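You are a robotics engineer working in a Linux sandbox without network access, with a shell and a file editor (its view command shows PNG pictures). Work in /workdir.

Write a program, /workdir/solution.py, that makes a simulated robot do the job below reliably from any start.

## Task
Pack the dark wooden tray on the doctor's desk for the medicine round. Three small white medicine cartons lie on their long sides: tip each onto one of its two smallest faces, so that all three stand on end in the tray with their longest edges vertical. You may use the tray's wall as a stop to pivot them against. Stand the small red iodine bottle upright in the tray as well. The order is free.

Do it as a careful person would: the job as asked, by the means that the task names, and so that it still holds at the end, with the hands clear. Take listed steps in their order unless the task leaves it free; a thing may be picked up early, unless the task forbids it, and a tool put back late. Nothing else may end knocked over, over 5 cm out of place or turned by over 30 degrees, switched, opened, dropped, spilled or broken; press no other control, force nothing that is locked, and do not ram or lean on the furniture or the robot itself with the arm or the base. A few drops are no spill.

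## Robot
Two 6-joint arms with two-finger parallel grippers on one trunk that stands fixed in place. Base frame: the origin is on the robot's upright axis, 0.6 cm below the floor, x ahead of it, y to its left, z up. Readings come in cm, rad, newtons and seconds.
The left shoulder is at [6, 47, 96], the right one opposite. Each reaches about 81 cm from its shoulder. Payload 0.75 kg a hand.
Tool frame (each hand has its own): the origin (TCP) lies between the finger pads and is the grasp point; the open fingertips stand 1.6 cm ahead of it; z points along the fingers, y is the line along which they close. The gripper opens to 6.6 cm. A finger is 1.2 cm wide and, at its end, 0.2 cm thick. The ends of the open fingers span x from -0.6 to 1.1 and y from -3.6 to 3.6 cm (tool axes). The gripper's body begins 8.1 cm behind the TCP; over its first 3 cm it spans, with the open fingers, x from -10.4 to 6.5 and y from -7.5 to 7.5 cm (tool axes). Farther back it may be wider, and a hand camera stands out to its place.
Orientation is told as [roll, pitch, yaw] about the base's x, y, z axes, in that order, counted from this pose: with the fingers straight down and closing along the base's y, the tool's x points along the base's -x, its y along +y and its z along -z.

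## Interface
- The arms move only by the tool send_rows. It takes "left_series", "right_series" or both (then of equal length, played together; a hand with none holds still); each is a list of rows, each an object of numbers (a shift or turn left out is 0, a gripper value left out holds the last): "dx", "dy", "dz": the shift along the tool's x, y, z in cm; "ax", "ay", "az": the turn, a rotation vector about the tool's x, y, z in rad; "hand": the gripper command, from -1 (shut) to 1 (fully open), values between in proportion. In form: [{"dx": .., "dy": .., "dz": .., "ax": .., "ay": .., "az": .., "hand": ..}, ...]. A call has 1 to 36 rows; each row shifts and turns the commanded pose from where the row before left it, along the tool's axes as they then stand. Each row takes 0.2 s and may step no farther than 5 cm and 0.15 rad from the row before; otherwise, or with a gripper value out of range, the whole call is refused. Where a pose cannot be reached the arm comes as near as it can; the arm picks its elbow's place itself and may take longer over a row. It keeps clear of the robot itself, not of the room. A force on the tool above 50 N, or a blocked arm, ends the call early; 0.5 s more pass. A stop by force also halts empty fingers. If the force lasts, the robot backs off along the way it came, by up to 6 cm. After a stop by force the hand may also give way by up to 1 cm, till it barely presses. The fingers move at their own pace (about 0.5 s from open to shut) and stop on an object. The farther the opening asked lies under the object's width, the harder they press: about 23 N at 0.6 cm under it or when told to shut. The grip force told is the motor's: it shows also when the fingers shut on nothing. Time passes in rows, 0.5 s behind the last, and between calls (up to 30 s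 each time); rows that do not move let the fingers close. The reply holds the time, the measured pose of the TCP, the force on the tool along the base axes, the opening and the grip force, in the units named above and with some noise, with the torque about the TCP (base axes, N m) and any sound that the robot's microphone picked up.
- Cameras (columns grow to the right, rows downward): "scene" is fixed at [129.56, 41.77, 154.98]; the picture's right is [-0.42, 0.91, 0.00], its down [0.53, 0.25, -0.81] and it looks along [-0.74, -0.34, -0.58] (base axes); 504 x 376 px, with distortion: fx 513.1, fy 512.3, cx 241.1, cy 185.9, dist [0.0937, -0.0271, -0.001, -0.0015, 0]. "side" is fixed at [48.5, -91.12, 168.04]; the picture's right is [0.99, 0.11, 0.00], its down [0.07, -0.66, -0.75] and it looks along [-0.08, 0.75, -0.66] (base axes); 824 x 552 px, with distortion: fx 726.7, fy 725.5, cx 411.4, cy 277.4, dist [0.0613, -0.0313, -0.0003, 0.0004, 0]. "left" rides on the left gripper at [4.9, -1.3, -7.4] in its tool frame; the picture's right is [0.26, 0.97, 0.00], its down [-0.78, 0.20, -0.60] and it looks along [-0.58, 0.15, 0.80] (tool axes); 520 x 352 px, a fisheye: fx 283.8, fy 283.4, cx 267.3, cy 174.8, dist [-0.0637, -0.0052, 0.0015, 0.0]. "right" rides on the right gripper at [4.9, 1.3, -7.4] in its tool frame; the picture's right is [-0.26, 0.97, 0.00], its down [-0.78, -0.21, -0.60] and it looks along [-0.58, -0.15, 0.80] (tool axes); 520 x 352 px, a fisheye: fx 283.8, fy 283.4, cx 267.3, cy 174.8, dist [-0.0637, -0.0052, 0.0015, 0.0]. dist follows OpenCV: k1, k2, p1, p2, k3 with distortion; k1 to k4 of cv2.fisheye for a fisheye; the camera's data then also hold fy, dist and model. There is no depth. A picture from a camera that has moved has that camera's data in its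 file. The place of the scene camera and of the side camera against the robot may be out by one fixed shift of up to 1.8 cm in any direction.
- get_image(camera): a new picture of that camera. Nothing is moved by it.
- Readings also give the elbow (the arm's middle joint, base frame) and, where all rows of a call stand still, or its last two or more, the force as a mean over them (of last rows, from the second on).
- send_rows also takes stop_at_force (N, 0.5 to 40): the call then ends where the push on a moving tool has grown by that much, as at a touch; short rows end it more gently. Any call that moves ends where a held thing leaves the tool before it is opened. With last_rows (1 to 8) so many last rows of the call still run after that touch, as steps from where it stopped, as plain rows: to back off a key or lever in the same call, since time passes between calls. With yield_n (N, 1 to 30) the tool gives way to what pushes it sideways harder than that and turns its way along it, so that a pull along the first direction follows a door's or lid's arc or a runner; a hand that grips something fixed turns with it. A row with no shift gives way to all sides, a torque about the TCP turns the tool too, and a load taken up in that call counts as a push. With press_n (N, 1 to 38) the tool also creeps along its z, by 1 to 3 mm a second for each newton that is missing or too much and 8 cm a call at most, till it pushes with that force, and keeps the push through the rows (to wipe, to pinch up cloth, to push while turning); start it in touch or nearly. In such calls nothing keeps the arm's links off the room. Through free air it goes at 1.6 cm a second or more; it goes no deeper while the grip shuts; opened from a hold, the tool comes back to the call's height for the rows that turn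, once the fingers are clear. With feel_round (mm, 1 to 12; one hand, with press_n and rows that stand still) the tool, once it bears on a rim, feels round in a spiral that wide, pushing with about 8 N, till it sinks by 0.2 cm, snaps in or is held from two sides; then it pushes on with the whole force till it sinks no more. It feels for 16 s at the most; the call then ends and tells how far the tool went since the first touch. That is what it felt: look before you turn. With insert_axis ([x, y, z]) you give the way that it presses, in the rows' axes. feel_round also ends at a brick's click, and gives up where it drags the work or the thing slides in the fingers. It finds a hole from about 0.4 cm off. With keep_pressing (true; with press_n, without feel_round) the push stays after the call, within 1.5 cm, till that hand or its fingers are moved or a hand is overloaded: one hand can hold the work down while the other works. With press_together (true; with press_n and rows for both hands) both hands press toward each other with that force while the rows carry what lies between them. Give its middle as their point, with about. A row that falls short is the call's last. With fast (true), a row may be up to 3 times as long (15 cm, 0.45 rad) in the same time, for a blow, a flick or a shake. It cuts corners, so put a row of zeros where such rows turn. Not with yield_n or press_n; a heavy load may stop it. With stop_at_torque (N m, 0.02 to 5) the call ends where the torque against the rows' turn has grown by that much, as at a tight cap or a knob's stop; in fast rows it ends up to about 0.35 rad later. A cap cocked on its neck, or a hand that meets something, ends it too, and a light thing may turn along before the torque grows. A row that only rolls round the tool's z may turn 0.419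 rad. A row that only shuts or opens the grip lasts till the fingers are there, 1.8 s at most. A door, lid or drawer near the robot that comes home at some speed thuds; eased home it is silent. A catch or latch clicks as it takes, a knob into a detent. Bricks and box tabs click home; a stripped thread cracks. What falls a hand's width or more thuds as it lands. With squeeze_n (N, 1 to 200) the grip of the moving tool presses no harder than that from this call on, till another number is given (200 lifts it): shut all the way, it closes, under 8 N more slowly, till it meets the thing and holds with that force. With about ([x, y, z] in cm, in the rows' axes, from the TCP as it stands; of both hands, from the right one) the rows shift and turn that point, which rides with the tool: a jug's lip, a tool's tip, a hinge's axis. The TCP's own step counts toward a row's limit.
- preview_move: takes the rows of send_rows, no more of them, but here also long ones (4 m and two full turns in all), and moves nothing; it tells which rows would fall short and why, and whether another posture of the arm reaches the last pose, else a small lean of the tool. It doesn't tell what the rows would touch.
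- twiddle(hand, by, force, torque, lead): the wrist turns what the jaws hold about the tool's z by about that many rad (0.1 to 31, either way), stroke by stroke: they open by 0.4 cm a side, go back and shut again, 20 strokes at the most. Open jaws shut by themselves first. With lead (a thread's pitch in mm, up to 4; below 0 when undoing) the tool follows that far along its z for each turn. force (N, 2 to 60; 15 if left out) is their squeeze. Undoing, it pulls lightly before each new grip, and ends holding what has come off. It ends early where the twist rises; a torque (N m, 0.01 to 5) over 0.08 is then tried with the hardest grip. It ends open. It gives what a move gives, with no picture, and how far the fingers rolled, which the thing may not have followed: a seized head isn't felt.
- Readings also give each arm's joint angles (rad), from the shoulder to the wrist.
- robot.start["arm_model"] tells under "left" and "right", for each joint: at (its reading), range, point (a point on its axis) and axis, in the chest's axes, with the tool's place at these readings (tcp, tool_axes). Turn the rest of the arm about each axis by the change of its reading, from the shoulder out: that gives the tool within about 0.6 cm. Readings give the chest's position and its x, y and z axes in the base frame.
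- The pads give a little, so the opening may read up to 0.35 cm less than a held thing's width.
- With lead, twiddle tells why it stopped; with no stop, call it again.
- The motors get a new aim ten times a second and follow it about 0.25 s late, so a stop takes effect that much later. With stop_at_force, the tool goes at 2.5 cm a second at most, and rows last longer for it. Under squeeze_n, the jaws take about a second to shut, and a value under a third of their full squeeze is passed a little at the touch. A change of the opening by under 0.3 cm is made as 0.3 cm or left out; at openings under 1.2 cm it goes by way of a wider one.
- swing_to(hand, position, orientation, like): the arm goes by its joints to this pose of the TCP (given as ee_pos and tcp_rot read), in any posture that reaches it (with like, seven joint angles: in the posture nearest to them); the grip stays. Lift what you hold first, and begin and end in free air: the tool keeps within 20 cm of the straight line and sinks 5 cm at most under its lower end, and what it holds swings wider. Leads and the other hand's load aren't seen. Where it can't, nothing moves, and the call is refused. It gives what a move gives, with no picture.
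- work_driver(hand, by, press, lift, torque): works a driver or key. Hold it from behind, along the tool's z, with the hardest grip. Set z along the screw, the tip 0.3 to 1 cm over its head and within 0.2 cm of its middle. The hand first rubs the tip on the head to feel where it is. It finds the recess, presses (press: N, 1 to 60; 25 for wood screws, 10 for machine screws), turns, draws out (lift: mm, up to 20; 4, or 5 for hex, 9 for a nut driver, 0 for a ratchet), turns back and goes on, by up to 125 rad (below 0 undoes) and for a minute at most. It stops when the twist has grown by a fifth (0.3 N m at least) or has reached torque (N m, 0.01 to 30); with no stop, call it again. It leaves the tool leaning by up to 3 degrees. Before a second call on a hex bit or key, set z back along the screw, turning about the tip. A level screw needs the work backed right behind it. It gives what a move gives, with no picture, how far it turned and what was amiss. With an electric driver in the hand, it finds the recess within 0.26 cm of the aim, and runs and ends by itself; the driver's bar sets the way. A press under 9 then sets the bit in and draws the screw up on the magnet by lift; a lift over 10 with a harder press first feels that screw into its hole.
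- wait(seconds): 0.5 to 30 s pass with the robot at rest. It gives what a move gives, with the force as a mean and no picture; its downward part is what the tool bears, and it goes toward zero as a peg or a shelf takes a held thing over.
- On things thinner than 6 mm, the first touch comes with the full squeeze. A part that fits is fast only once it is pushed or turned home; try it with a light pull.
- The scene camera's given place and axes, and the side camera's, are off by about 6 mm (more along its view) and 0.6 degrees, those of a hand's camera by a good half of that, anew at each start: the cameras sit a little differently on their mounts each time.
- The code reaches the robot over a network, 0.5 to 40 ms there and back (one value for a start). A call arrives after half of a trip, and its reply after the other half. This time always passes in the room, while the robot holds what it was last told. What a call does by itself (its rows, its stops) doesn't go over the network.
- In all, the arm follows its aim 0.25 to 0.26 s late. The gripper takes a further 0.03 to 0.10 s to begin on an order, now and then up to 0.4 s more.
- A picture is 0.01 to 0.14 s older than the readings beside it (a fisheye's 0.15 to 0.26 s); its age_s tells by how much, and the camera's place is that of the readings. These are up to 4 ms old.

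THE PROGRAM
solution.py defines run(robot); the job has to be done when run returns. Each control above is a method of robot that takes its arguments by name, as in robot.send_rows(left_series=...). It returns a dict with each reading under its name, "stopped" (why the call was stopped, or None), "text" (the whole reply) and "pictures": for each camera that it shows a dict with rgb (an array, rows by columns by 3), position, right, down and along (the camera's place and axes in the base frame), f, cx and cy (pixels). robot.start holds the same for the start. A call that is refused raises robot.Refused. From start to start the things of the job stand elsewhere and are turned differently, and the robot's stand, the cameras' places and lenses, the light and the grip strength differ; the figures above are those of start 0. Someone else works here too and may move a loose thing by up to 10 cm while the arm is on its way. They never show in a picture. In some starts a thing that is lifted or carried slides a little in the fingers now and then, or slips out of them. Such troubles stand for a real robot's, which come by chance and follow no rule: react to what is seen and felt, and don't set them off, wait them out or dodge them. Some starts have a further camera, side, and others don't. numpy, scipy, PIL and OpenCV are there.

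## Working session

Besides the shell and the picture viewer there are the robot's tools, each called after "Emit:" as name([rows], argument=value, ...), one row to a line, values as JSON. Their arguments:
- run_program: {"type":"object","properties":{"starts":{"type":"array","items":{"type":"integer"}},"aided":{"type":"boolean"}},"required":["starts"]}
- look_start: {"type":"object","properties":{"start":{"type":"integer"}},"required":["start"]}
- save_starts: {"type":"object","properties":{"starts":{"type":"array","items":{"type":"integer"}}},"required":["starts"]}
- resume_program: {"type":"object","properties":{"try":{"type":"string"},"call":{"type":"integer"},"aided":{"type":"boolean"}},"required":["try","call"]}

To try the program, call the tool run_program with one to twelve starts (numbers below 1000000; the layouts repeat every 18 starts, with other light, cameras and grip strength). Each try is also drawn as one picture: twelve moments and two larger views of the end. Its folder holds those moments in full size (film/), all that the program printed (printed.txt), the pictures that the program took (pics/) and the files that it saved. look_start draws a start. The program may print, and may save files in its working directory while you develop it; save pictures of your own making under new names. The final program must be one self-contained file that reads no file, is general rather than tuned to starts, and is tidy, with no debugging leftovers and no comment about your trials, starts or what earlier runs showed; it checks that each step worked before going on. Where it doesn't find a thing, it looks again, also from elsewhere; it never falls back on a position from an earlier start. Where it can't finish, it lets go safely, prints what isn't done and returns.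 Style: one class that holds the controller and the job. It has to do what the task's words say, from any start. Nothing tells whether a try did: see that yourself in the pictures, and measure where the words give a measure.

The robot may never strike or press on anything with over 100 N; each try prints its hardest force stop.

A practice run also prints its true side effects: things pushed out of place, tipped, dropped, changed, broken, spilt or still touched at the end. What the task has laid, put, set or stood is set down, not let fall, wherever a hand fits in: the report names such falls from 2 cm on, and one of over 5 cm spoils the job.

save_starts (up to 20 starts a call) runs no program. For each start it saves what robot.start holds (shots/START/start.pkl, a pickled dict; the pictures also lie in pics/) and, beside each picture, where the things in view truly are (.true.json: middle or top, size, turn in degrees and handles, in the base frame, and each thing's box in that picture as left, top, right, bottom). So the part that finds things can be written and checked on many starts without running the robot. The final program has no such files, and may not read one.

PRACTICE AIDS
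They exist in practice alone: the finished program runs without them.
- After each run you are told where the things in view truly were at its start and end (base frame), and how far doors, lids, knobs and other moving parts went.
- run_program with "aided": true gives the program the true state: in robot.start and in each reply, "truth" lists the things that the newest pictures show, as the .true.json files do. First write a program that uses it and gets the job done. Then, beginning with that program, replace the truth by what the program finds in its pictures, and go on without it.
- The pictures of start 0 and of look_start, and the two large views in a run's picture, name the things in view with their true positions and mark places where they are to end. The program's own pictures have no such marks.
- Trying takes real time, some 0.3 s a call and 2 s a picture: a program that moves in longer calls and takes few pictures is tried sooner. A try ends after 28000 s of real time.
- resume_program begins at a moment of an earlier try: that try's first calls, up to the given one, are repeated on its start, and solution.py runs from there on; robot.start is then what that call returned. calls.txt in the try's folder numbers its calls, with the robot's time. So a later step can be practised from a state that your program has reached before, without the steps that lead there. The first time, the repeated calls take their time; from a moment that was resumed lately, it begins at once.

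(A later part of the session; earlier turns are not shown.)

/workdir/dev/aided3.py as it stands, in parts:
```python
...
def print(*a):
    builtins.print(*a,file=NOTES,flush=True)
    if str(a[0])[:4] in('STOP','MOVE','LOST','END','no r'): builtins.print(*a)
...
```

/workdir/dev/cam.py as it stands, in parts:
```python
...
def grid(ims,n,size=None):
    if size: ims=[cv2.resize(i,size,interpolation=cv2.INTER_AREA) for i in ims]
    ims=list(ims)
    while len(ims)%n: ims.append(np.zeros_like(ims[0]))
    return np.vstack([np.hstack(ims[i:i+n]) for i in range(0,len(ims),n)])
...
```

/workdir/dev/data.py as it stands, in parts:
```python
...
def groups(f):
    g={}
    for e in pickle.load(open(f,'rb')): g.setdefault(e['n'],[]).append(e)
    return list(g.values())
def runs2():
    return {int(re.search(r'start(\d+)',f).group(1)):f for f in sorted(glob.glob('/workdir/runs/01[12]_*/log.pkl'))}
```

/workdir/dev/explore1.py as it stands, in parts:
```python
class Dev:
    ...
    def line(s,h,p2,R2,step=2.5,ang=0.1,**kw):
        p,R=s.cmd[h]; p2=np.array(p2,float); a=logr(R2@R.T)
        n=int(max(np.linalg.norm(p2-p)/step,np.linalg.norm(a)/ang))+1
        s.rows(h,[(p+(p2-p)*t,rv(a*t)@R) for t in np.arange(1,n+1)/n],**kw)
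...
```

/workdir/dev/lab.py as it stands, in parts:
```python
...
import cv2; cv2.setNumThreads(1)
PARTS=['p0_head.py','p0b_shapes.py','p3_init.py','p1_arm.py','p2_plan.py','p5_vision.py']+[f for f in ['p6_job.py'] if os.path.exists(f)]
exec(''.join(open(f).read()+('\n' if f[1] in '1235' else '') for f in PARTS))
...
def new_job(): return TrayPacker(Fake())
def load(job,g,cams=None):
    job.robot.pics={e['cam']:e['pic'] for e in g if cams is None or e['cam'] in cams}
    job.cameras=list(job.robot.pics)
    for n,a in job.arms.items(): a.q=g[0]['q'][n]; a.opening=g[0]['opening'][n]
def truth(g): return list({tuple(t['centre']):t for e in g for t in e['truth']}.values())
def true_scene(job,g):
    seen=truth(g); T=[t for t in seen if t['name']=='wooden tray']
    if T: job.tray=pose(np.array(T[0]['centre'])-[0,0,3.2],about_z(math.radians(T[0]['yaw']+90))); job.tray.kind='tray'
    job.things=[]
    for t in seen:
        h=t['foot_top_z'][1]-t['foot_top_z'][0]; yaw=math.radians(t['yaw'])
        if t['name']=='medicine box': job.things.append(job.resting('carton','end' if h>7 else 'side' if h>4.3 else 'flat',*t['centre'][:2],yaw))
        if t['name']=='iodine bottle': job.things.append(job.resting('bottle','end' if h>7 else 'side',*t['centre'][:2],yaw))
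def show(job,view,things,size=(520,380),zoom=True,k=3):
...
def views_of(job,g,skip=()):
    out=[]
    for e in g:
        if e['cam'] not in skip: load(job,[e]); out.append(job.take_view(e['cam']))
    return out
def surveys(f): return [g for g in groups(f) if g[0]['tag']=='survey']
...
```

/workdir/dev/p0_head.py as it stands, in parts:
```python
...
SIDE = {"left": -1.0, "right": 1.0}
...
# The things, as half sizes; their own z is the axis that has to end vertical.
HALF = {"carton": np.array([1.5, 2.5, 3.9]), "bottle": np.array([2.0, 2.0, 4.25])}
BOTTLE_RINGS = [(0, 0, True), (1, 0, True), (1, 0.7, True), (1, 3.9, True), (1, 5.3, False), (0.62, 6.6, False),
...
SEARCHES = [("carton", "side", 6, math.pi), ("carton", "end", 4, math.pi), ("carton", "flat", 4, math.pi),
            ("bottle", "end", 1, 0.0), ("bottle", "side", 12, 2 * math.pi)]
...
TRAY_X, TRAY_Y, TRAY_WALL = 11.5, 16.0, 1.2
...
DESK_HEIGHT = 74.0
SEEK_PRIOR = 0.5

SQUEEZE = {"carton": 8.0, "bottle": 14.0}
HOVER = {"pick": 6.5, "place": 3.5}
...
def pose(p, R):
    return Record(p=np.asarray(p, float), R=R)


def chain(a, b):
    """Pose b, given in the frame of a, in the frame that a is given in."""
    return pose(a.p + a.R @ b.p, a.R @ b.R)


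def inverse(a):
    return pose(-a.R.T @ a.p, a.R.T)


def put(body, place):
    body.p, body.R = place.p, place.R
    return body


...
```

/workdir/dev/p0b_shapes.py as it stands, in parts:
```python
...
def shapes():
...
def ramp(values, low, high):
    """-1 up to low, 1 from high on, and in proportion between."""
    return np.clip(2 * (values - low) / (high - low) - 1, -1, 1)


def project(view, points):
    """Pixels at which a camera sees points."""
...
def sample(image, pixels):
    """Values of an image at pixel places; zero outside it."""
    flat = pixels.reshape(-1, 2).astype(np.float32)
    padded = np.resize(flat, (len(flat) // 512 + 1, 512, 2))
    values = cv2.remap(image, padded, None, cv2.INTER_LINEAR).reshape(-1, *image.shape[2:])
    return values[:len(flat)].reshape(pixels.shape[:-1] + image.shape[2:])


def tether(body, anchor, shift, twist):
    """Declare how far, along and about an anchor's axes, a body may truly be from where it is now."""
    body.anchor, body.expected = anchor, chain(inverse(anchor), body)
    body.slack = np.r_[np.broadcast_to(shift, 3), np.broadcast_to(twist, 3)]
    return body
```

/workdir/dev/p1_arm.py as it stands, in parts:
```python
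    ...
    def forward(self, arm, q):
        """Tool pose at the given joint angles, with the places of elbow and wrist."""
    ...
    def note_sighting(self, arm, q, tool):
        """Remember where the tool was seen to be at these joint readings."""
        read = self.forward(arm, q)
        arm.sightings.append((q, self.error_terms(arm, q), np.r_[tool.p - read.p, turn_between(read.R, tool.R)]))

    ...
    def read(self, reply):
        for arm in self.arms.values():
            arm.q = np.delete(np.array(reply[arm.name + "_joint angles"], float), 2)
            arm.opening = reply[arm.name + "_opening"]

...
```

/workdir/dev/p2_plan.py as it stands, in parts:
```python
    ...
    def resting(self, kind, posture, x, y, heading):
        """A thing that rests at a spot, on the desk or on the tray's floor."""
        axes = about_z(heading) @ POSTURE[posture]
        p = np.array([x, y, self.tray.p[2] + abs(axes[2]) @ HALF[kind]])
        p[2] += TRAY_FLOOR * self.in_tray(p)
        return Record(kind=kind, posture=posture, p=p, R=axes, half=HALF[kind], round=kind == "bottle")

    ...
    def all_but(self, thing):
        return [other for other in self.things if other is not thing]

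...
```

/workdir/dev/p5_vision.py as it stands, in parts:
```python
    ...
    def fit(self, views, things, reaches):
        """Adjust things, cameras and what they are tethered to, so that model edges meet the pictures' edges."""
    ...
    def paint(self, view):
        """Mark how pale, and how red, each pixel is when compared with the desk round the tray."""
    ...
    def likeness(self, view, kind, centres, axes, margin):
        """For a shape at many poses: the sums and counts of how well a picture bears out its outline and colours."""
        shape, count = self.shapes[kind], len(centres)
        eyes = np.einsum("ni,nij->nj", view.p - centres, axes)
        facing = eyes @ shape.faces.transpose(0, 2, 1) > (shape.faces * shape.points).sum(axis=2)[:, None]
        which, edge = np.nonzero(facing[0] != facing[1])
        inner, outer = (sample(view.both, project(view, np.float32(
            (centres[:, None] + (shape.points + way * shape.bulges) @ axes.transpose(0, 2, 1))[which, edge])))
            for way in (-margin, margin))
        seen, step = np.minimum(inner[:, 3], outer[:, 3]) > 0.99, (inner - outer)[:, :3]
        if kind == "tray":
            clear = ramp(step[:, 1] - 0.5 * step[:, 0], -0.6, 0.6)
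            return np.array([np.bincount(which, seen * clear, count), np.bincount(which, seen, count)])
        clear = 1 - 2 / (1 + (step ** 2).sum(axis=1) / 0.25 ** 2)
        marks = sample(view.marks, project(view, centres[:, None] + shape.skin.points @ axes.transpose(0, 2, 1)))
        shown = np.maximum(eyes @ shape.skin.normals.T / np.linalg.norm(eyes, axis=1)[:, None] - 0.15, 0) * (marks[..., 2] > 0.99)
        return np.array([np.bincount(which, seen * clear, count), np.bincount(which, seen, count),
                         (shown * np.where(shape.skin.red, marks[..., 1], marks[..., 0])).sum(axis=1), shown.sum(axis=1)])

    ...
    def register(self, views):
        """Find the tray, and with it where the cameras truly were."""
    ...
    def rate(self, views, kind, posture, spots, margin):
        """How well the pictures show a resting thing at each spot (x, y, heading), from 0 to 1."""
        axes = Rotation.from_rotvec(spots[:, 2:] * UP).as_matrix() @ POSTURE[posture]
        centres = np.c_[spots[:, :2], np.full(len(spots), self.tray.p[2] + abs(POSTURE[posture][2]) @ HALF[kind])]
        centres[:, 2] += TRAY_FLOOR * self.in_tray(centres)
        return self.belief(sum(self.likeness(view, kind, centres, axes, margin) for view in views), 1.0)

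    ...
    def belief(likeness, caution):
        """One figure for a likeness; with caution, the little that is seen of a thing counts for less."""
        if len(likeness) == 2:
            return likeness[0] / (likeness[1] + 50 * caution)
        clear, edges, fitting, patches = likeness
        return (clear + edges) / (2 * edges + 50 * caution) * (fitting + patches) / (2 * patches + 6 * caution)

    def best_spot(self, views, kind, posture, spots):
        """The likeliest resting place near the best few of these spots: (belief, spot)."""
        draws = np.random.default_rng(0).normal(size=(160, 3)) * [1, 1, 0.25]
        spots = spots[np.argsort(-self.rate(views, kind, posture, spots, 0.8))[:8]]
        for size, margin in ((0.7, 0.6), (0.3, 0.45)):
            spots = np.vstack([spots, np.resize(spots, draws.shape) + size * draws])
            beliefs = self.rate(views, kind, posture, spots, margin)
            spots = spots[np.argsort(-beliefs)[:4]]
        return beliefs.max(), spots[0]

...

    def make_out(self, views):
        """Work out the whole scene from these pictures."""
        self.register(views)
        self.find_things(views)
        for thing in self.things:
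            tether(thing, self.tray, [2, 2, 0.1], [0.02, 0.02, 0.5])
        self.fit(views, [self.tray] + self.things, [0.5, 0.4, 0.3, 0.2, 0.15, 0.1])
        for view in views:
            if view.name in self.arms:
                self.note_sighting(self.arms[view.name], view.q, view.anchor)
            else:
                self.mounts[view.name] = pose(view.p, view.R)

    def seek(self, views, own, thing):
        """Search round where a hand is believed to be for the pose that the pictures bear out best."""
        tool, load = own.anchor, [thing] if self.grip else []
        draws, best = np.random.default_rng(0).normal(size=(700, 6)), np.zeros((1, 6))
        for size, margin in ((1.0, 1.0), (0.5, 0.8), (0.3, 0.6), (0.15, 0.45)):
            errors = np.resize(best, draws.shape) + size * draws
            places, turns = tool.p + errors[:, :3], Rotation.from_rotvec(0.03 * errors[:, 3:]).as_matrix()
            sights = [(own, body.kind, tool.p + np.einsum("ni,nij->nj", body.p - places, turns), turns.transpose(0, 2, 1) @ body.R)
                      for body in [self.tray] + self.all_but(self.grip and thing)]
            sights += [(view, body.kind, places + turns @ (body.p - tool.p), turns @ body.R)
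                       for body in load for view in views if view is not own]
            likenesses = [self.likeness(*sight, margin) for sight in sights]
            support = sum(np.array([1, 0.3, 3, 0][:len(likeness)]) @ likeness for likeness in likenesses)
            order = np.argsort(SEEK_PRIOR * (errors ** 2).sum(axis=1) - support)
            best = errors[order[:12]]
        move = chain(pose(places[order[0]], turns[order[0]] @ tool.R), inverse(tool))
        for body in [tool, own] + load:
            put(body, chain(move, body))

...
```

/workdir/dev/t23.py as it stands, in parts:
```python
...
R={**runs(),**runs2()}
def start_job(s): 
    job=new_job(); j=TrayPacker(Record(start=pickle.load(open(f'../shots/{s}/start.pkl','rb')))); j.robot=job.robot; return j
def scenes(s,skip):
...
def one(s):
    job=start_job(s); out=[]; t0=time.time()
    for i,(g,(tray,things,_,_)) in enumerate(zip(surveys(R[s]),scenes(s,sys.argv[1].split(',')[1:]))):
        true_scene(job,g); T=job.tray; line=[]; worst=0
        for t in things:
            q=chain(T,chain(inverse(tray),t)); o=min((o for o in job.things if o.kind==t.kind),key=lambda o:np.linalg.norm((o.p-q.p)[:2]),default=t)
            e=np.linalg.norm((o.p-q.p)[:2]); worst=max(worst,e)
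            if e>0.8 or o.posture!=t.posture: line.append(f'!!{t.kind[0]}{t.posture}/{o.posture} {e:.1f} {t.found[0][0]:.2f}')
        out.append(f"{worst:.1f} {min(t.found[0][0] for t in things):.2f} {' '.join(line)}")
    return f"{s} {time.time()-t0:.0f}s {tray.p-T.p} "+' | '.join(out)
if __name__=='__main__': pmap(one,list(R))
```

View /workdir/v/a.png

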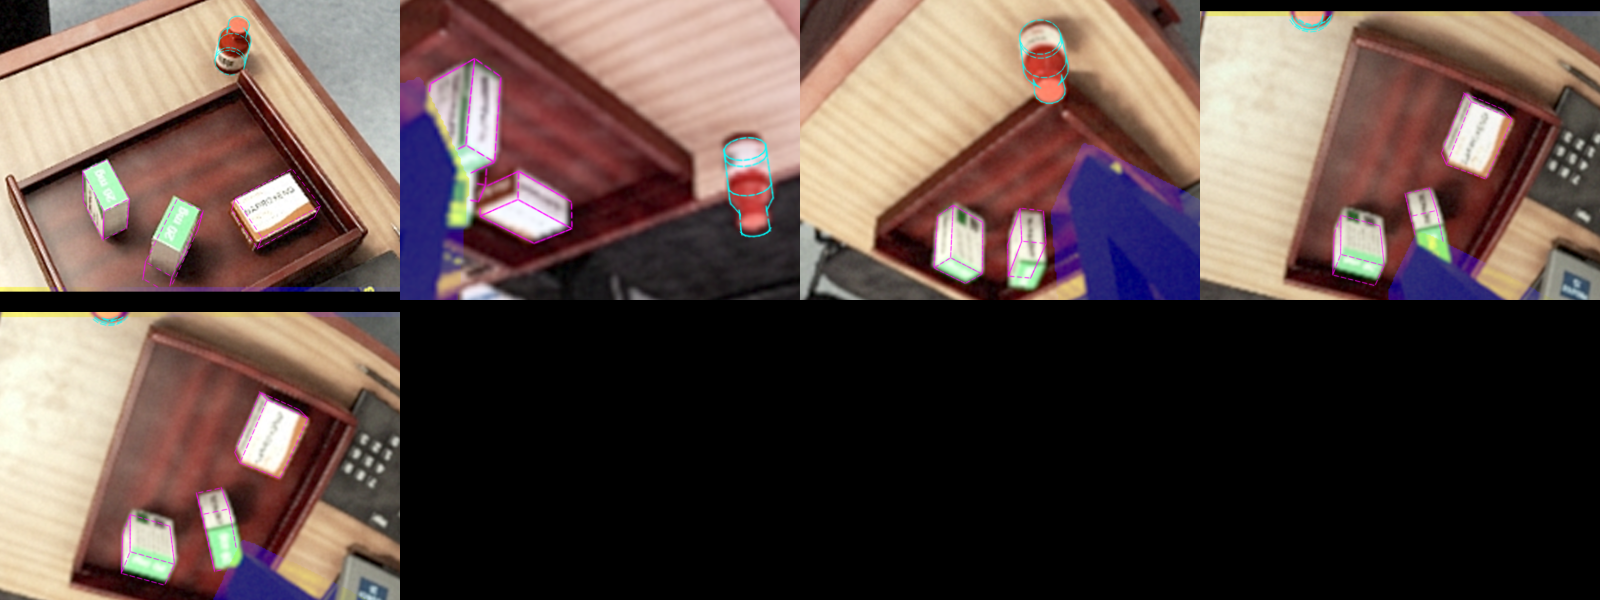

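```bash
cd /workdir/dev && python - <<'EOF'
s=open('p5_vision.py').read()
i=s.index("    def best_spot("); j=s.index("    def make_out(")
s=s[:i]+'''    def shortlists(self, views, area, fineness):
        """For each kind and posture, the likeliest spots among these points, each at several headings."""
        lists = {}
        for kind, posture, count, arc in SEARCHES:
            spots = np.array([(x, y, heading) for x, y, _ in area
                              for heading in np.linspace(0, arc, 1 + (count - 1) * fineness, endpoint=False)])
            lists[kind, posture] = spots[np.argsort(-self.rate(views, kind, posture, spots, 0.8))[:len(spots) // 20 + 8]]
        return lists

    def best_thing(self, views, shortlists, kinds):
        """The thing of one of these kinds that the pictures show most plainly, near the listed spots."""
        draws, found = np.random.default_rng(0).normal(size=(160, 3)) * [1, 1, 0.25], []
        for (kind, posture), spots in shortlists.items():
            if kind in kinds:
                spots = spots[np.argsort(-self.rate(views, kind, posture, spots, 0.8))[:8]]
                for size, margin in ((0.7, 0.6), (0.3, 0.45)):
                    spots = np.vstack([spots, np.resize(spots, draws.shape) + size * draws])
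                    beliefs = self.rate(views, kind, posture, spots, margin)
                    spots = spots[np.argsort(-beliefs)[:4]]
                found.append(self.resting(kind, posture, *spots[0]))
                found[-1].belief = beliefs.max()
        return max(found, key=lambda thing: thing.belief)

    def without(self, views, things):
        """The pictures with these things blanked out."""
        copies = [Record(**{**vars(view), "both": view.both.copy(), "marks": view.marks.copy()}) for view in views]
        for view, thing in itertools.product(copies, things):
            hull = cv2.convexHull(np.int32(project(view, thing.p + 1.08 * self.shapes[thing.kind].points @ thing.R.T)))
            blank = cv2.fillConvexPoly(np.zeros_like(view.free), hull, 1) > 0
            view.both[blank] = view.marks[blank] = 0
        return copies

    def missing(self):
        """The kinds of the things that are neither found nor in a hand."""
        kinds = list(KINDS)
        for thing in self.things + ([self.grip.thing] if self.grip else []):
            kinds.remove(thing.kind)
        return kinds

    def find_things(self, views):
        """Find the cartons and the bottle, the plainest first; then take a closer look at each."""
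        area = [(x, y, 0) for x in np.arange(-35, TRAY_X, 1.5) for y in np.arange(-28, 31, 1.5)]
        shortlists = self.shortlists(views, self.tray.p + area @ self.tray.R.T, 1)
        while self.missing():
            self.things.append(self.best_thing(self.without(views, self.things), shortlists, self.missing()))
        nearby = np.array(list(itertools.product(range(-3, 4), range(-3, 4), [0])))
        for index, thing in enumerate(self.things):
            clear = self.without(views, self.all_but(thing))
            self.things[index] = self.best_thing(clear, self.shortlists(clear, thing.p + nearby, 3), [thing.kind])
        self.things = [thing for thing in self.things if thing.belief > PLAIN]

'''+s[j:]
open('p5_vision.py','w').write(s)
s=open('p0_head.py').read()
s=s.replace("SEEK_PRIOR = 0.5\n","SEEK_PRIOR = 0.5\nPLAIN = 0.0\n").replace('HALF = {"carton"','KINDS = ["carton", "carton", "carton", "bottle"]\nHALF = {"carton"')
open('p0_head.py','w').write(s)
s=open('t23.py').read()
s=s.replace("t.found[0][0]","t.belief")
open('t23.py','w').write(s)
EOF
mkdir -p /tmp/old_sc && mv /tmp/sc_*.pkl /tmp/old_sc/; time python t23.py x,side
```

```text
0 16s [ 0.88 -0.6  -0.51] 21.0 0.31 !!cend/side 21.0 0.31 | 0.7 0.33  | 21.1 0.30 !!cend/side 21.1 0.30 | 0.9 0.27 !!cend/end 0.9 0.27 | 34.2 0.26 !!cside/end 2.1 0.40 !!bend/end 0.9 0.30 !!cside/end 3.3 0.27 !!cend/end 34.2 0.26
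2 17s [-0.19  0.59 -2.13] 0.5 0.31  | 1.4 0.31 !!cflat/side 1.4 0.31 | 1.3 0.32 !!cend/end 1.3 0.32 | 0.5 0.30  | 0.4 0.27 
3 17s [ 0.32  0.15 -0.13] 0.3 0.27  | 0.2 0.26  | 28.2 0.26 !!cside/side 28.2 0.26 | 5.6 0.23 !!cflat/side 5.6 0.23 | 0.2 0.37 
4 17s [-0.45 -0.69  0.17] 0.5 0.43  | 1.0 0.49 !!cend/end 0.8 0.56 !!bend/end 0.8 0.49 !!cside/side 1.0 0.49 | 0.4 0.45  | 0.7 0.48  | 0.9 0.45 !!cend/end 0.9 0.48
5 21s [-0.54 -0.73 -1.31] 0.7 0.37  | 0.4 0.37  | 1.1 0.45 !!cend/side 1.1 0.47 | 0.9 0.48 !!cend/side 0.9 0.49 | 0.3 0.46  | 0.7 0.41 
6 17s [-0.44  0.15  0.24] 2.2 0.32 !!cside/side 2.1 0.37 !!cside/side 2.1 0.36 !!cside/side 2.2 0.32 !!bend/end 2.2 0.32 | 0.3 0.39  | 22.3 0.22 !!cside/side 22.3 0.22 | 21.9 0.24 !!cflat/side 21.9 0.24 | 35.2 0.24 !!cflat/end 35.2 0.24
7 14s [ 0.13 -0.66 -1.11] 0.4 0.36  | 0.4 0.40  | 0.5 0.38  | 0.5 0.38 
8 16s [-1.66 -1.07 -0.48] 0.6 0.34  | 0.3 0.42  | 0.2 0.40  | 0.6 0.36  | 25.9 0.28 !!bend/end 0.9 0.44 !!cflat/end 25.9 0.28
10 18s [ 0.69 -0.19  0.73] 0.2 0.33  | 0.2 0.33  | 13.7 0.33 !!cend/end 1.0 0.35 !!cflat/side 13.7 0.33 | 30.7 0.34 !!cend/end 1.0 0.36 !!cflat/end 30.7 0.34 | 0.7 0.32 
11 18s [-0.46  0.14 -0.17] 0.2 0.35  | 0.3 0.36  | 0.2 0.36  | 27.6 0.38 !!cflat/end 27.6 0.38 | 0.3 0.45 
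12 18s [-0.79 -0.01  0.  ] 0.3 0.29  | 0.2 0.46  | 0.2 0.46  | 0.2 0.39  | 0.3 0.36 
13 28s [ 0.13 -1.04 -0.04] 0.5 0.37  | 0.4 0.38  | 0.4 0.34  | 16.6 0.28 !!cside/side 16.6 0.28 | 0.5 0.32  | 1.9 0.29 !!cend/end 1.9 0.29 | 33.0 0.27 !!cflat/end 33.0 0.27 | 1.9 0.32 !!cend/end 1.9 0.32
14 18s [ 0.11  0.06 -0.3 ] 0.2 0.31  | 0.4 0.39  | 0.2 0.40  | 0.9 0.41 !!cside/end 0.9 0.41 | 0.5 0.34 !!cside/end 0.5 0.34
15 17s [ 0.36 -0.04  0.23] 0.3 0.41  | 0.4 0.35  | 0.7 0.39  | 0.8 0.37 !!cend/end 0.8 0.44 | 1.5 0.31 !!cend/end 1.5 0.39 !!cside/end 1.5 0.31
16 17s [ 0.19 -0.11 -0.06] 0.2 0.32  | 0.5 0.44  | 0.5 0.39  | 0.2 0.40  | 0.2 0.35 
17 18s [-0.17 -0.41 -0.82] 0.7 0.39  | 0.3 0.42  | 0.3 0.35  | 0.5 0.44  | 3.7 0.40 !!cside/end 3.7 0.40
19 18s [-0.31 -0.78 -0.38] 0.3 0.39  | 11.4 0.33 !!cflat/side 11.4 0.33 | 13.5 0.33 !!cflat/side 13.5 0.33 | 0.5 0.30  | 31.8 0.31 !!cflat/end 5.0 0.36 !!cflat/end 31.8 0.31
20 28s [-0.5  -0.13 -1.34] 0.5 0.39  | 0.4 0.41  | 0.5 0.38  | 0.9 0.41 !!cflat/flat 0.9 0.52 !!cside/end 0.6 0.41
21 38s [-1.56  0.5   0.06] 0.2 0.38  | 0.3 0.43  | 0.2 0.43  | 0.2 0.42  | 0.2 0.57 
22 46s [-1.14  0.42  0.42] 0.5 0.38  | 0.5 0.36  | 0.3 0.36  | 0.3 0.37  | 0.4 0.35  | 0.3 0.33 
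23 39s [ 0.09  0.2  -0.79] 0.4 0.44  | 0.2 0.46  | 0.3 0.51  | 0.2 0.58  | 0.3 0.60 
24 31s [-0.67 -0.11 -0.1 ] 0.4 0.42  | 0.3 0.45  | 0.7 0.56  | 0.6 0.55 
25 48s [-0.15 -0.5   0.01] 0.4 0.48  | 0.5 0.47  | 0.5 0.45  | 0.5 0.42  | 0.5 0.45  | 0.3 0.41 
26 39s [-0.82 -0.22  0.53] 0.2 0.52  | 0.2 0.49  | 0.2 0.51  | 0.2 0.54  | 0.3 0.62 
27 39s [0.11 0.22 0.57] 0.2 0.39  | 0.2 0.39  | 0.5 0.43  | 0.2 0.46  | 0.2 0.40 
28 39s [-0.25 -0.36 -0.09] 0.3 0.49  | 0.6 0.53  | 0.3 0.49  | 0.4 0.49  | 0.6 0.50 
29 47s [-1.91 -0.18 -0.54] 0.1 0.45  | 0.2 0.43  | 0.3 0.55 !!cflat/side 0.3 0.55 | 0.3 0.52  | 0.3 0.60  | 0.3 0.62 
30 38s [-0.37 -0.49 -0.37] 0.3 0.45  | 0.2 0.48  | 0.3 0.44  | 0.3 0.42  | 0.5 0.49 
31 46s [-0.09  0.36  1.12] 0.3 0.52 !!cflat/side 0.3 0.53 | 0.3 0.53  | 0.3 0.48  | 0.3 0.58  | 0.2 0.52  | 0.6 0.54 
32 39s [-0.91 -0.03 -0.28] 0.5 0.49  | 0.3 0.51  | 0.5 0.49  | 0.4 0.48  | 0.2 0.53 
33 37s [-1.16 -0.36 -0.13] 0.3 0.46  | 0.3 0.55  | 0.3 0.53  | 0.4 0.54  | 0.1 0.58 
real	7m29.161s
user	13m3.987s
sys	1m2.793s
```

```bash
cd /workdir/dev && cat > t29.py <<'EOF'
from t23 import *
def registered(s):
    """yield per survey: job, views (registered), truth things in the job's frame"""
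    f=f'/tmp/reg_{s}.pkl'; job=start_job(s)
    if not os.path.exists(f):
        out=[]
        for g in surveys(R[s]):
            views=views_of(job,g,['side']); job.register(views)
            poses=[(v.p.copy(),v.R.copy()) for v in views]; tray=pose(job.tray.p,job.tray.R); free=[np.packbits(v.free>0) for v in views]
            job.make_out(views_of(job,g,['side'])); out.append((poses,tray,free,[Record(**{k:v for k,v in vars(t).items() if k not in('anchor',)}) for t in job.things],pose(job.tray.p,job.tray.R)))
        pickle.dump(out,open(f,'wb'))
    job=start_job(s)
    for g,(poses,tray,free,things,tray2) in zip(surveys(R[s]),pickle.load(open(f,'rb'))):
        views=views_of(job,g,['side'])
        j2=new_job(); true_scene(j2,g); job.tray=tray; tray.kind='tray'; job.things=things
        for v,(p,R_),fr in zip(views,poses,free):
            v.p,v.R=p,R_; v.free=np.unpackbits(fr)[:v.free.size].reshape(v.free.shape).astype(np.float32); v.both=np.dstack([v.colour,v.free]); job.paint(v)
        yield job,views,[put(t,chain(tray2,chain(inverse(j2.tray),t))) for t in j2.things]
def one(s):
    out=[]
    for i,(job,views,true) in enumerate(registered(s)):
        nearby=np.array(list(itertools.product(range(-3,4),range(-3,4),[0])))
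        for t in job.things:
            o=min(true,key=lambda o:np.linalg.norm((o.p-t.p)[:2]))
            clear=job.without(views,job.all_but(t)); L=job.shortlists(clear,t.p+nearby,2); b={}
            for k in L:
                if k[0]==t.kind: b[k[1]]=job.best_thing(clear,{k:L[k]},[t.kind]).belief
            out.append((b[o.posture]/max(v for k,v in b.items() if k!=o.posture),b[o.posture],f"{s}:{i} {t.kind} {o.posture} "+' '.join(f'{k} {v:.2f}' for k,v in b.items())))
    return out
if __name__=='__main__':
    with Pool(2) as p: O=sorted(sum(p.map(one,list(runs2()),1),[]))
    print(len(O),'ratio',np.percentile([o[0] for o in O],[1,5,25,50]),'belief',np.percentile([o[1] for o in O],[0,1,5,50]))
    for o in O[:10]: print(f'{o[0]:.2f}',o[2])
EOF
time python t29.py
```

```text
288 ratio [1.02 1.16 1.26 1.38] belief [0.33 0.35 0.41 0.55]
0.83 20:3 carton end side 0.41 end 0.34 flat 0.33
0.97 29:2 carton side side 0.54 end 0.48 flat 0.55
1.00 31:0 carton side side 0.52 end 0.45 flat 0.52
1.03 20:3 carton end side 0.44 end 0.45 flat 0.38
1.04 22:4 carton side side 0.44 end 0.32 flat 0.43
1.07 25:5 carton end side 0.45 end 0.48 flat 0.39
1.10 29:1 carton side side 0.42 end 0.29 flat 0.38
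1.11 20:3 carton flat side 0.47 end 0.33 flat 0.53
1.13 32:4 carton flat side 0.57 end 0.50 flat 0.65
1.14 28:2 carton end side 0.55 end 0.62 flat 0.43
real	7m7.846s
user	12m19.922s
sys	0m53.594s
```

```bash
cd /workdir/dev && cat > t30.py <<'EOF'
from t29 import *
ims=[]
for a in sys.argv[1:]:
    s,k=map(int,a.split(':'))
    for i,(job,views,true) in enumerate(registered(s)):
        if i==k:
            for v in views[:4]:
                a=show(job,v,job.things,size=(400,280)); keep=v.lens['rgb']
                v.lens['rgb']=np.uint8(np.dstack([127+127*v.marks[...,1],127+127*v.marks[...,0],127+127*v.marks[...,0]])); b=show(job,v,job.things,size=(400,280)); v.lens['rgb']=keep
                ims.append(np.vstack([a,b]))
cv2.imwrite('../v/a.png',grid(ims,4))
EOF
python t30.py 20:3 31:0
```

```text
(no output)
```

View /workdir/v/a.png

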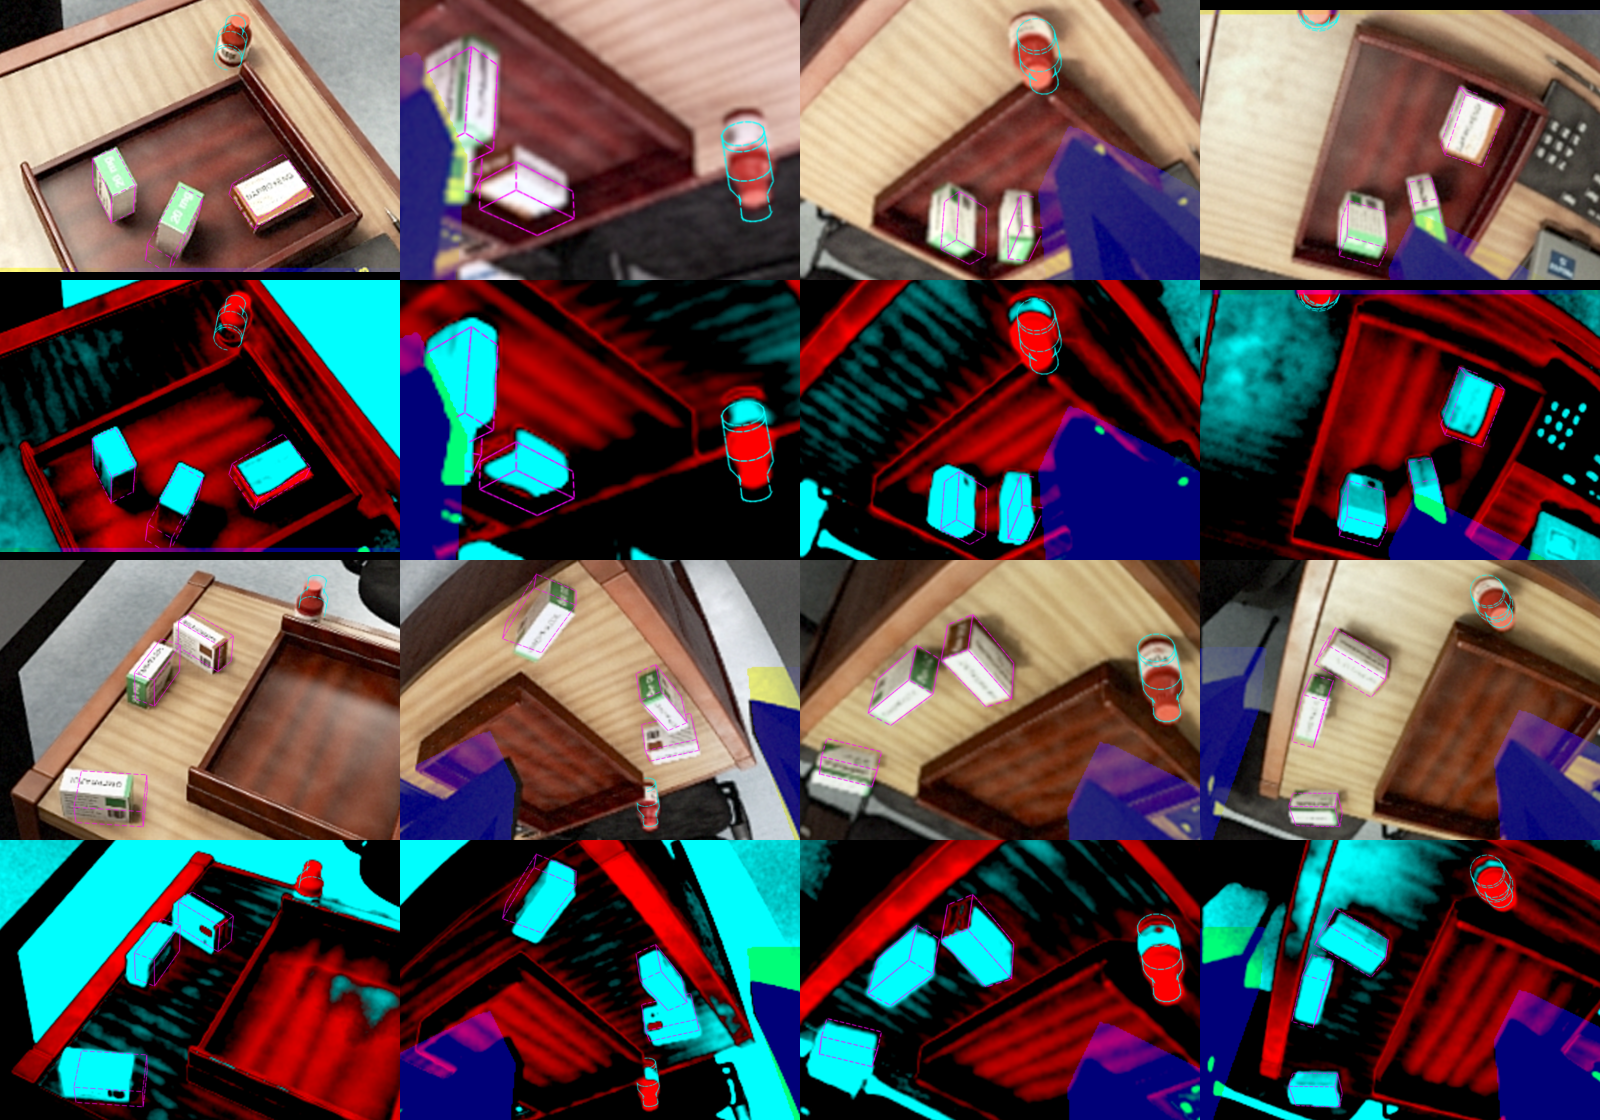

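```bash
cd /workdir/dev && cat > t31.py <<'EOF'
from t29 import *
MODE=sys.argv[1]
def retether(job,views):
    pass
def first_pass(s):
    f=f'/tmp/fp_{s}.pkl'
    if not os.path.exists(f):
        job=start_job(s); out=[]; sc=scenes(s,['side'])
        for g,(_,_,mounts,new) in zip(surveys(R[s]),sc):
            views=views_of(job,g,['side']); job.register(views)
            area = [(x, y, 0) for x in np.arange(-35, TRAY_X, 1.5) for y in np.arange(-28, 31, 1.5)]
            shortlists = job.shortlists(views, job.tray.p + area @ job.tray.R.T, 1)
            while job.missing(): job.things.append(job.best_thing(job.without(views, job.things), shortlists, job.missing()))
            slim=[Record(**{k:x for k,x in vars(v).items() if k not in('lens','colour','both','marks','free')},packed=np.packbits(v.free>0)) for v in views]
            out.append(pickle.dumps((job.tray,job.things,slim)))
            job.mounts=mounts
            for a in SIDE: job.arms[a].sightings+=new[a]
        pickle.dump(out,open(f,'wb'))
    job=start_job(s)
    for g,b in zip(surveys(R[s]),pickle.load(open(f,'rb'))):
        views=views_of(job,g,['side']); job.tray,job.things,slim=pickle.loads(b)
        for v,x in zip(views,slim):
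            vars(v).update(vars(x)); v.free=np.unpackbits(v.packed)[:v.free.size].reshape(v.free.shape).astype(np.float32); v.both=np.dstack([v.colour,v.free]); job.paint(v)
        j2=new_job(); true_scene(j2,g)
        yield job,views,j2
def one(s):
    out=[]
    for i,(job,views,j2) in enumerate(first_pass(s)):
        for t in job.things: tether(t,job.tray,[2,2,0.1],[0.02,0.02,0.5])
        if 's' in MODE:
            for v in views:
                if v.name in SIDE: job.seek([v],v,None)
        if 'f' in MODE: job.fit(views,[job.tray]+job.things,[1,1,0.7,0.5,0.4,0.3,0.2])
        if 'g' in MODE: job.fit(views,[job.tray]+job.things,[0.5,0.4,0.3,0.2])
        true=[put(t,chain(job.tray,chain(inverse(j2.tray),t))) for t in j2.things]
        nearby=np.array(list(itertools.product(range(-3,4),range(-3,4),[0])))
        for t in job.things:
            o=min(true,key=lambda o:np.linalg.norm((o.p-t.p)[:2]))
            clear=job.without(views,job.all_but(t)); L=job.shortlists(clear,t.p+nearby,2); b={}
            for k in L:
                if k[0]==t.kind: b[k[1]]=job.best_thing(clear,{k:L[k]},[t.kind]).belief
            out.append((b[o.posture]/max(v for k,v in b.items() if k!=o.posture),b[o.posture],f"{s}:{i} {t.kind} {o.posture} (first {t.posture}) "+' '.join(f'{k} {v:.2f}' for k,v in b.items())))
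    return out
if __name__=='__main__':
    with Pool(2) as p: O=sorted(sum(p.map(one,list(runs2()),1),[]))
    print(MODE,len(O),'ratio',np.percentile([o[0] for o in O],[1,5,25,50]),'belief',np.percentile([o[1] for o in O],[0,1,5,50]))
    for o in O[:6]: print(f'{o[0]:.2f}',o[2])
EOF
time python t31.py f; time python t31.py sf
```

```text
f 288 ratio [1.12 1.18 1.31 1.42] belief [0.37 0.41 0.44 0.59]
0.88 20:3 carton end (first side) side 0.44 end 0.39 flat 0.36
0.93 29:2 carton side (first flat) side 0.53 end 0.49 flat 0.57
1.10 20:3 carton end (first end) side 0.47 end 0.51 flat 0.39
1.12 28:4 carton end (first end) side 0.54 end 0.60 flat 0.41
1.12 29:5 carton flat (first flat) side 0.58 end 0.50 flat 0.65
1.13 29:2 carton flat (first flat) side 0.69 end 0.56 flat 0.77
sf 288 ratio [1.11 1.16 1.31 1.44] belief [0.37 0.41 0.45 0.59]
0.91 20:3 carton end (first side) side 0.44 end 0.40 flat 0.36
0.95 29:2 carton side (first flat) side 0.54 end 0.50 flat 0.56
1.11 28:4 carton end (first end) side 0.54 end 0.60 flat 0.42
1.11 20:3 carton end (first end) side 0.46 end 0.51 flat 0.39
1.12 29:5 carton flat (first flat) side 0.60 end 0.50 flat 0.67
1.12 33:4 carton flat (first flat) side 0.57 end 0.50 flat 0.64
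real	4m47.840s
user	8m21.255s
sys	0m32.806s

real	1m18.350s
user	2m25.184s
sys	0m1.238s
```

```bash
cd /workdir/dev && cp p5_vision.py /tmp/p5_before.py && python - <<'EOF'
s=open('p5_vision.py').read()
old=s[s.index("        inner, outer = (sample(view.both"):s.index("        marks = sample(view.marks, project(view, centres[:, None] + shape.skin")]
new='''        inside, outside = (project(view, np.float32(
            (centres[:, None] + (shape.points + way * shape.bulges) @ axes.transpose(0, 2, 1))[which, edge]))
            for way in (-margin, margin))
        inner, outer = sample(view.both, inside), sample(view.both, outside)
        seen, step = np.minimum(inner[:, 3], outer[:, 3]) > 0.99, (inner - outer)[:, :3]
        if kind == "tray":
            clear = ramp(step[:, 1] - 0.5 * step[:, 0], -0.6, 0.6)
            return np.array([np.bincount(which, seen * clear, count), np.bincount(which, seen, count)])
        spill = np.maximum(sample(view.marks, outside)[:, 0], 0)
        clear = (2 - 2 / (1 + (step ** 2).sum(axis=1) / 0.25 ** 2)) * (1 - float(os.environ["SP"]) * spill) - 1
'''
s=s.replace(old,new)
open('p5_vision.py','w').write(s)
EOF
SP=0.5 python t31.py f; SP=0.9 python t31.py f
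```

```text
f 288 ratio [1.14 1.24 1.37 1.49] belief [0.36 0.41 0.43 0.58]
0.91 29:2 carton side (first flat) side 0.50 end 0.49 flat 0.55
0.98 20:3 carton end (first side) side 0.42 end 0.41 flat 0.35
1.13 29:5 carton flat (first flat) side 0.57 end 0.49 flat 0.65
1.14 33:4 carton flat (first flat) side 0.54 end 0.48 flat 0.62
1.16 20:3 carton end (first end) side 0.44 end 0.51 flat 0.37
1.16 25:5 carton end (first end) side 0.40 end 0.46 flat 0.34
f 288 ratio [1.16 1.26 1.42 1.54] belief [0.36 0.4  0.43 0.58]
0.93 29:2 carton side (first flat) side 0.50 end 0.48 flat 0.54
1.04 20:3 carton end (first side) side 0.40 end 0.41 flat 0.34
1.15 33:4 carton flat (first flat) side 0.55 end 0.47 flat 0.63
1.17 29:5 carton flat (first flat) side 0.56 end 0.47 flat 0.65
1.19 25:5 carton end (first end) side 0.38 end 0.45 flat 0.33
1.23 29:3 carton flat (first flat) side 0.56 end 0.50 flat 0.69
```

```bash
cd /workdir/dev && python - <<'EOF'
s=open('p5_vision.py').read()
s=s.replace('(1 - float(os.environ["SP"]) * spill)','(1 - spill)')
i=s.index("    def find_things("); j=s.index("    def seek(")
s=s[:i]+'''    def adjust(self, views, reaches):
        for thing in self.things:
            tether(thing, self.tray, [2, 2, 0.1], [0.02, 0.02, 0.5])
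        self.fit(views, [self.tray] + self.things, reaches)

    def find_things(self, views):
        """Find the cartons and the bottle, the plainest first; then take a closer look at each."""
        area = [(x, y, 0) for x in np.arange(-35, TRAY_X, 1.5) for y in np.arange(-28, 31, 1.5)]
        shortlists = self.shortlists(views, self.tray.p + area @ self.tray.R.T, 1)
        while self.missing():
            self.things.append(self.best_thing(self.without(views, self.things), shortlists, self.missing()))
        self.adjust(views, [1, 1, 0.7, 0.5, 0.4, 0.3, 0.2])
        nearby = np.array(list(itertools.product(range(-3, 4), range(-3, 4), [0])))
        for index, thing in enumerate(self.things):
            clear = self.without(views, self.all_but(thing))
            self.things[index] = self.best_thing(clear, self.shortlists(clear, thing.p + nearby, 2), [thing.kind])
        self.things = [thing for thing in self.things if thing.belief > PLAIN]
        self.adjust(views, [0.5, 0.4, 0.3, 0.2, 0.15, 0.1])

    def make_out(self, views):
        """Work out the whole scene from these pictures."""
        self.register(views)
        self.find_things(views)
        for view in views:
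            if view.name in self.arms:
                self.note_sighting(self.arms[view.name], view.q, view.anchor)
            else:
                self.mounts[view.name] = pose(view.p, view.R)

'''+s[j:]
open('p5_vision.py','w').write(s)
EOF
cat > t32.py <<'EOF'
from t31 import *
def one(s):
    out=[]
    for i,(job,views,j2) in enumerate(first_pass(s)):
        if i not in (0,2,4): continue
        job.adjust(views,[1,1,0.7,0.5,0.4,0.3,0.2])
        tb=job.belief(sum(job.likeness(v,'tray',job.tray.p[None],job.tray.R[None],0.5) for v in views),1)[0]
        clear=job.without(views,job.things)
        area = [(x, y, 0) for x in np.arange(-35, TRAY_X, 1.5) for y in np.arange(-28, 31, 1.5)]
        L=job.shortlists(clear,job.tray.p+area@job.tray.R.T,1)
        for k in ('carton','bottle'):
            t=job.best_thing(clear,L,[k]); out.append((k,t.belief,tb,f'{s}:{i} {t.posture} {chain(inverse(job.tray),t).p}'))
    return out
if __name__=='__main__':
    with Pool(2) as p: O=sum(p.map(one,list(runs2()),1),[])
    print('tray',np.percentile([o[2] for o in O],[0,10,50]))
    for k in ('carton','bottle'):
        S=sorted((o for o in O if o[0]==k),key=lambda o:-o[1]); print(k,np.percentile([o[1] for o in S],[50,90,100])); [print('  %.2f'%o[1],o[3]) for o in S[:4]]
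EOF
time python t32.py x
```

```text
tray [0.47 0.51 0.57]
carton [0.23 0.26 0.28]
  0.28 23:4 flat [-32.57  20.21   1.5 ]
  0.27 32:4 side [-32.4    8.14   2.5 ]
  0.27 32:0 end [-14.52 -25.95   3.9 ]
  0.26 23:2 flat [-32.68  20.14   1.5 ]
bottle [0.19 0.23 0.24]
  0.24 33:4 side [-28.52 -18.07   2.  ]
  0.23 33:0 side [-28.43 -18.57   2.  ]
  0.23 33:2 side [-28.63 -17.9    2.  ]
  0.23 27:4 side [-28.55  22.7    2.  ]
real	1m17.253s
user	2m14.491s
sys	0m10.536s
```

```bash
cd /workdir/dev && cat > t33.py <<'EOF'
from t23 import *
ims=[]
for s,f in R.items():
    G=groups(f); line=[]
    for g in G:
        tag=g[0]['tag']
        if tag not in('shut','lifted','over','low'): continue
        a=g[0]['arm']; e=[e for e in g if e['cam']==a][0]; job=new_job(); t=job.forward(job.arms[a],e['q'][a])
        tr=[x for x in truth(g) if x['name']!='wooden tray']
        if not tr or e['opening'][a]<2: line.append('-'); continue
        x=min(tr,key=lambda x:np.linalg.norm(x['centre']-t.p)); l=(x['centre']-t.p)@t.R
        if tag=='shut': l0=l; line.append('| '+x['name'][0])
        elif tag!='low': line.append(f"{np.hypot(*(l-l0)[[0,2]]):.1f}/{x['tilt']}")
    print(s,' '.join(line))
EOF
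python t33.py; grep -B8 -A2 "down 1.76" ../runs/01*/notes.txt | cut -c1-170
```

```text
0 | m 0.1/1 0.7/89 | i 0.1/1 0.3/1 | m 0.1/1 0.9/87 | m 0.0/2 0.6/89
2 | m 0.1/2 0.3/91 | m 0.2/1 0.5/90 | m 0.1/3 0.9/84 | i 0.1/1 0.4/2
3 | m 0.4/1 1.7/92 | i 0.3/1 0.4/6 | m 0.0/1 1.9/88 | m 1.5/2 1.1/87
4 | m 0.1/0 0.6/89 | m 0.0/2 0.7/89 | i 0.1/2 1.6/6 | m 0.0/2 0.9/91
5 | m 0.0/1 0.5/89 | m 0.1/1 0.5/89 | m 0.0/1 1.2/87 | i 0.1/1 0.2/2
6 | i 0.2/1 1.1/6 | m 0.2/0 0.2/87 | m 0.1/2 0.2/87 | m 0.1/2 1.1/93
7 | i 0.1/1 0.3/1 | m 0.1/2 1.7/88
8 | i 0.1/1 0.4/3 | m 0.0/2 1.0/92 | m 0.0/3 1.1/92 | m 0.1/1 0.7/88
10 | m 0.4/1 0.7/89 | m 0.2/1 0.8/89 | m 0.0/1 1.0/86 | i 0.1/2 0.2/2
11 | m 0.0/1 1.3/90 | m 0.2/2 1.7/93 | i 0.1/2 0.2/1 | m 0.1/7 1.7/95
12 | m 0.1/0 0.3/88 | i 0.2/2 1.0/5 | m 0.2/1 1.4/92 | m 0.1/0 0.3/90
13 | m 0.2/0 0.8/88 | m - - | m 0.2/1 0.3/87 | m 0.1/2 0.6/92 | i - - | i 0.1/2 1.0/2
14 | m 0.1/1 1.1/88 | m 0.2/1 0.7/90 | m 0.1/1 1.1/88 | i 0.1/1 0.5/3
15 | m 0.1/1 0.2/88 | m 0.1/1 0.7/86 | m 1.5/25 1.6/115 | i 0.2/2 0.2/1
16 | m 0.1/1 0.3/92 | m 0.1/2 0.0/93 | i 0.3/2 0.2/3 | m 0.1/2 0.6/88
17 | m 0.1/2 0.9/87 | i 0.1/1 0.3/3 | m 0.1/1 0.4/89 | m 0.0/1 0.4/90
19 | m 0.2/1 0.7/89 | m 0.4/7 0.8/95 | i 0.1/3 0.2/1 | m 0.1/2 0.7/91
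20 | m 0.2/2 0.2/92 | m 0.2/2 0.7/95 | m 0.1/2 1.0/89
21 | m 0.3/3 1.7/92 | i 0.3/1 0.3/6 | m 0.2/2 1.8/90 | m 1.2/13 1.2/101
22 | m 0.0/1 0.6/89 | m 0.1/1 0.8/90 | i - - | m 0.1/2 1.2/91
23 | m 0.1/1 0.4/90 | m 0.1/1 1.1/87 | i 0.1/2 0.2/3 | m 0.0/0 0.5/89
24 | i 0.1/1 1.3/6 | m 0.1/1 0.1/88 | m 0.1/1 1.2/97
25 | m 0.1/2 2.0/89 | i 0.1/2 0.3/0 | m 0.1/2 2.1/86 | m - - | m 0.1/1 1.0/89
26 | i 0.1/1 0.2/4 | m 0.0/1 1.0/92 | m 1.5/2 2.2/91 | m 0.1/1 0.6/88
27 | m 0.0/1 0.8/88 | m 0.1/2 0.6/90 | i 0.3/2 0.1/5 | m 0.1/2 0.5/89
28 | m 0.3/1 0.7/89 | m 0.1/2 1.0/89 | i 0.1/2 0.2/2 | m 0.0/3 1.1/90
29 | m 0.2/3 1.5/89 | m 0.1/4 1.7/91 | m - - | m 0.1/3 1.6/93 | m 0.1/89 0.3/89
30 | m 0.1/1 0.3/88 | m 0.0/1 2.2/88 | i 0.1/1 0.3/7 | m 0.1/0 0.4/89
31 | m 0.1/1 0.4/89 | m 0.1/1 1.0/90 | i 0.1/2 0.3/2 | m 0.0/1 0.2/87
32 | m 0.0/1 1.2/88 | m 0.3/5 0.5/92 | m 0.1/2 1.0/90 | i 0.0/1 0.4/3
33 | m 0.0/1 0.0/89 | m 0.0/2 0.2/90 | i 0.1/1 0.1/1 | m 0.1/2 0.1/90
../runs/011_start25/notes.txt-carton side right [ 34.9 -17.7  77.5] [-28.    62.    41.64] [46.46 14.41 80.2 ]
../runs/011_start25/notes.txt-    hover [34.9, -17.7, 77.5] tool [-2.2  0.1  7.7] -121.0 0 75.0 op 6.57
../runs/011_start25/notes.txt-    near [34.9, -17.7, 77.5] tool [ 0.2 -0.1  4. ] -121.0 0 75.0 op 6.57
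../runs/011_start25/notes.txt-    at [34.9, -17.7, 77.5] tool [1.1 0.  2.1] -121.0 0 75.0 op 6.57
../runs/011_start25/notes.txt-    shut [34.3, -17.5, 77.5] tool [1.2 0.5 1.8] -117.0 0 75.0 op 2.97
../runs/011_start25/notes.txt-    lifted [34.2, -17.6, 82.9] tool [1.2 0.5 1.7] -117.0 1 80.3 op 2.97
../runs/011_start25/notes.txt-    over [43.7, 15.2, 82.6] tool [1.8 3.  0.9] -95.0 89 78.6 op 2.93
../runs/011_start25/notes.txt-    low [43.8, 15.3, 82.1] tool [2.  2.9 0.9] -123.0 89 78.2 op 2.93
../runs/011_start25/notes.txt:    down 1.76/8.8 1.56/10.9 0.59/12.5 0.25/11.4
../runs/011_start25/notes.txt-    down [43.8, 14.9, 80.8] tool [1.9 3.  0.3] -138.0 67 76.3 op 2.93
../runs/011_start25/notes.txt-END [('c', 'end', True), ('c', 'end', True), ('c', 'end', True), ('b', 'side', True)]
```

```bash
cd /workdir/dev && cat > t34.py <<'EOF'
from t23 import *
ims=[]
for a in sys.argv[1:]:
    s,k=map(int,a.split(':')); i=-1
    for g in groups(R[s]):
        if g[0]['tag']=='shut': i+=1
        if i==k and g[0]['tag'] in('shut','lifted','over'): ims+=[e['pic']['rgb'][:,:,::-1] for e in g if e['cam']==e['arm']]
cv2.imwrite('../v/a.png',grid(ims,3,(416,282)))
EOF
python t34.py 15:2 21:3 26:2 3:3
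```

```text
(no output)
```

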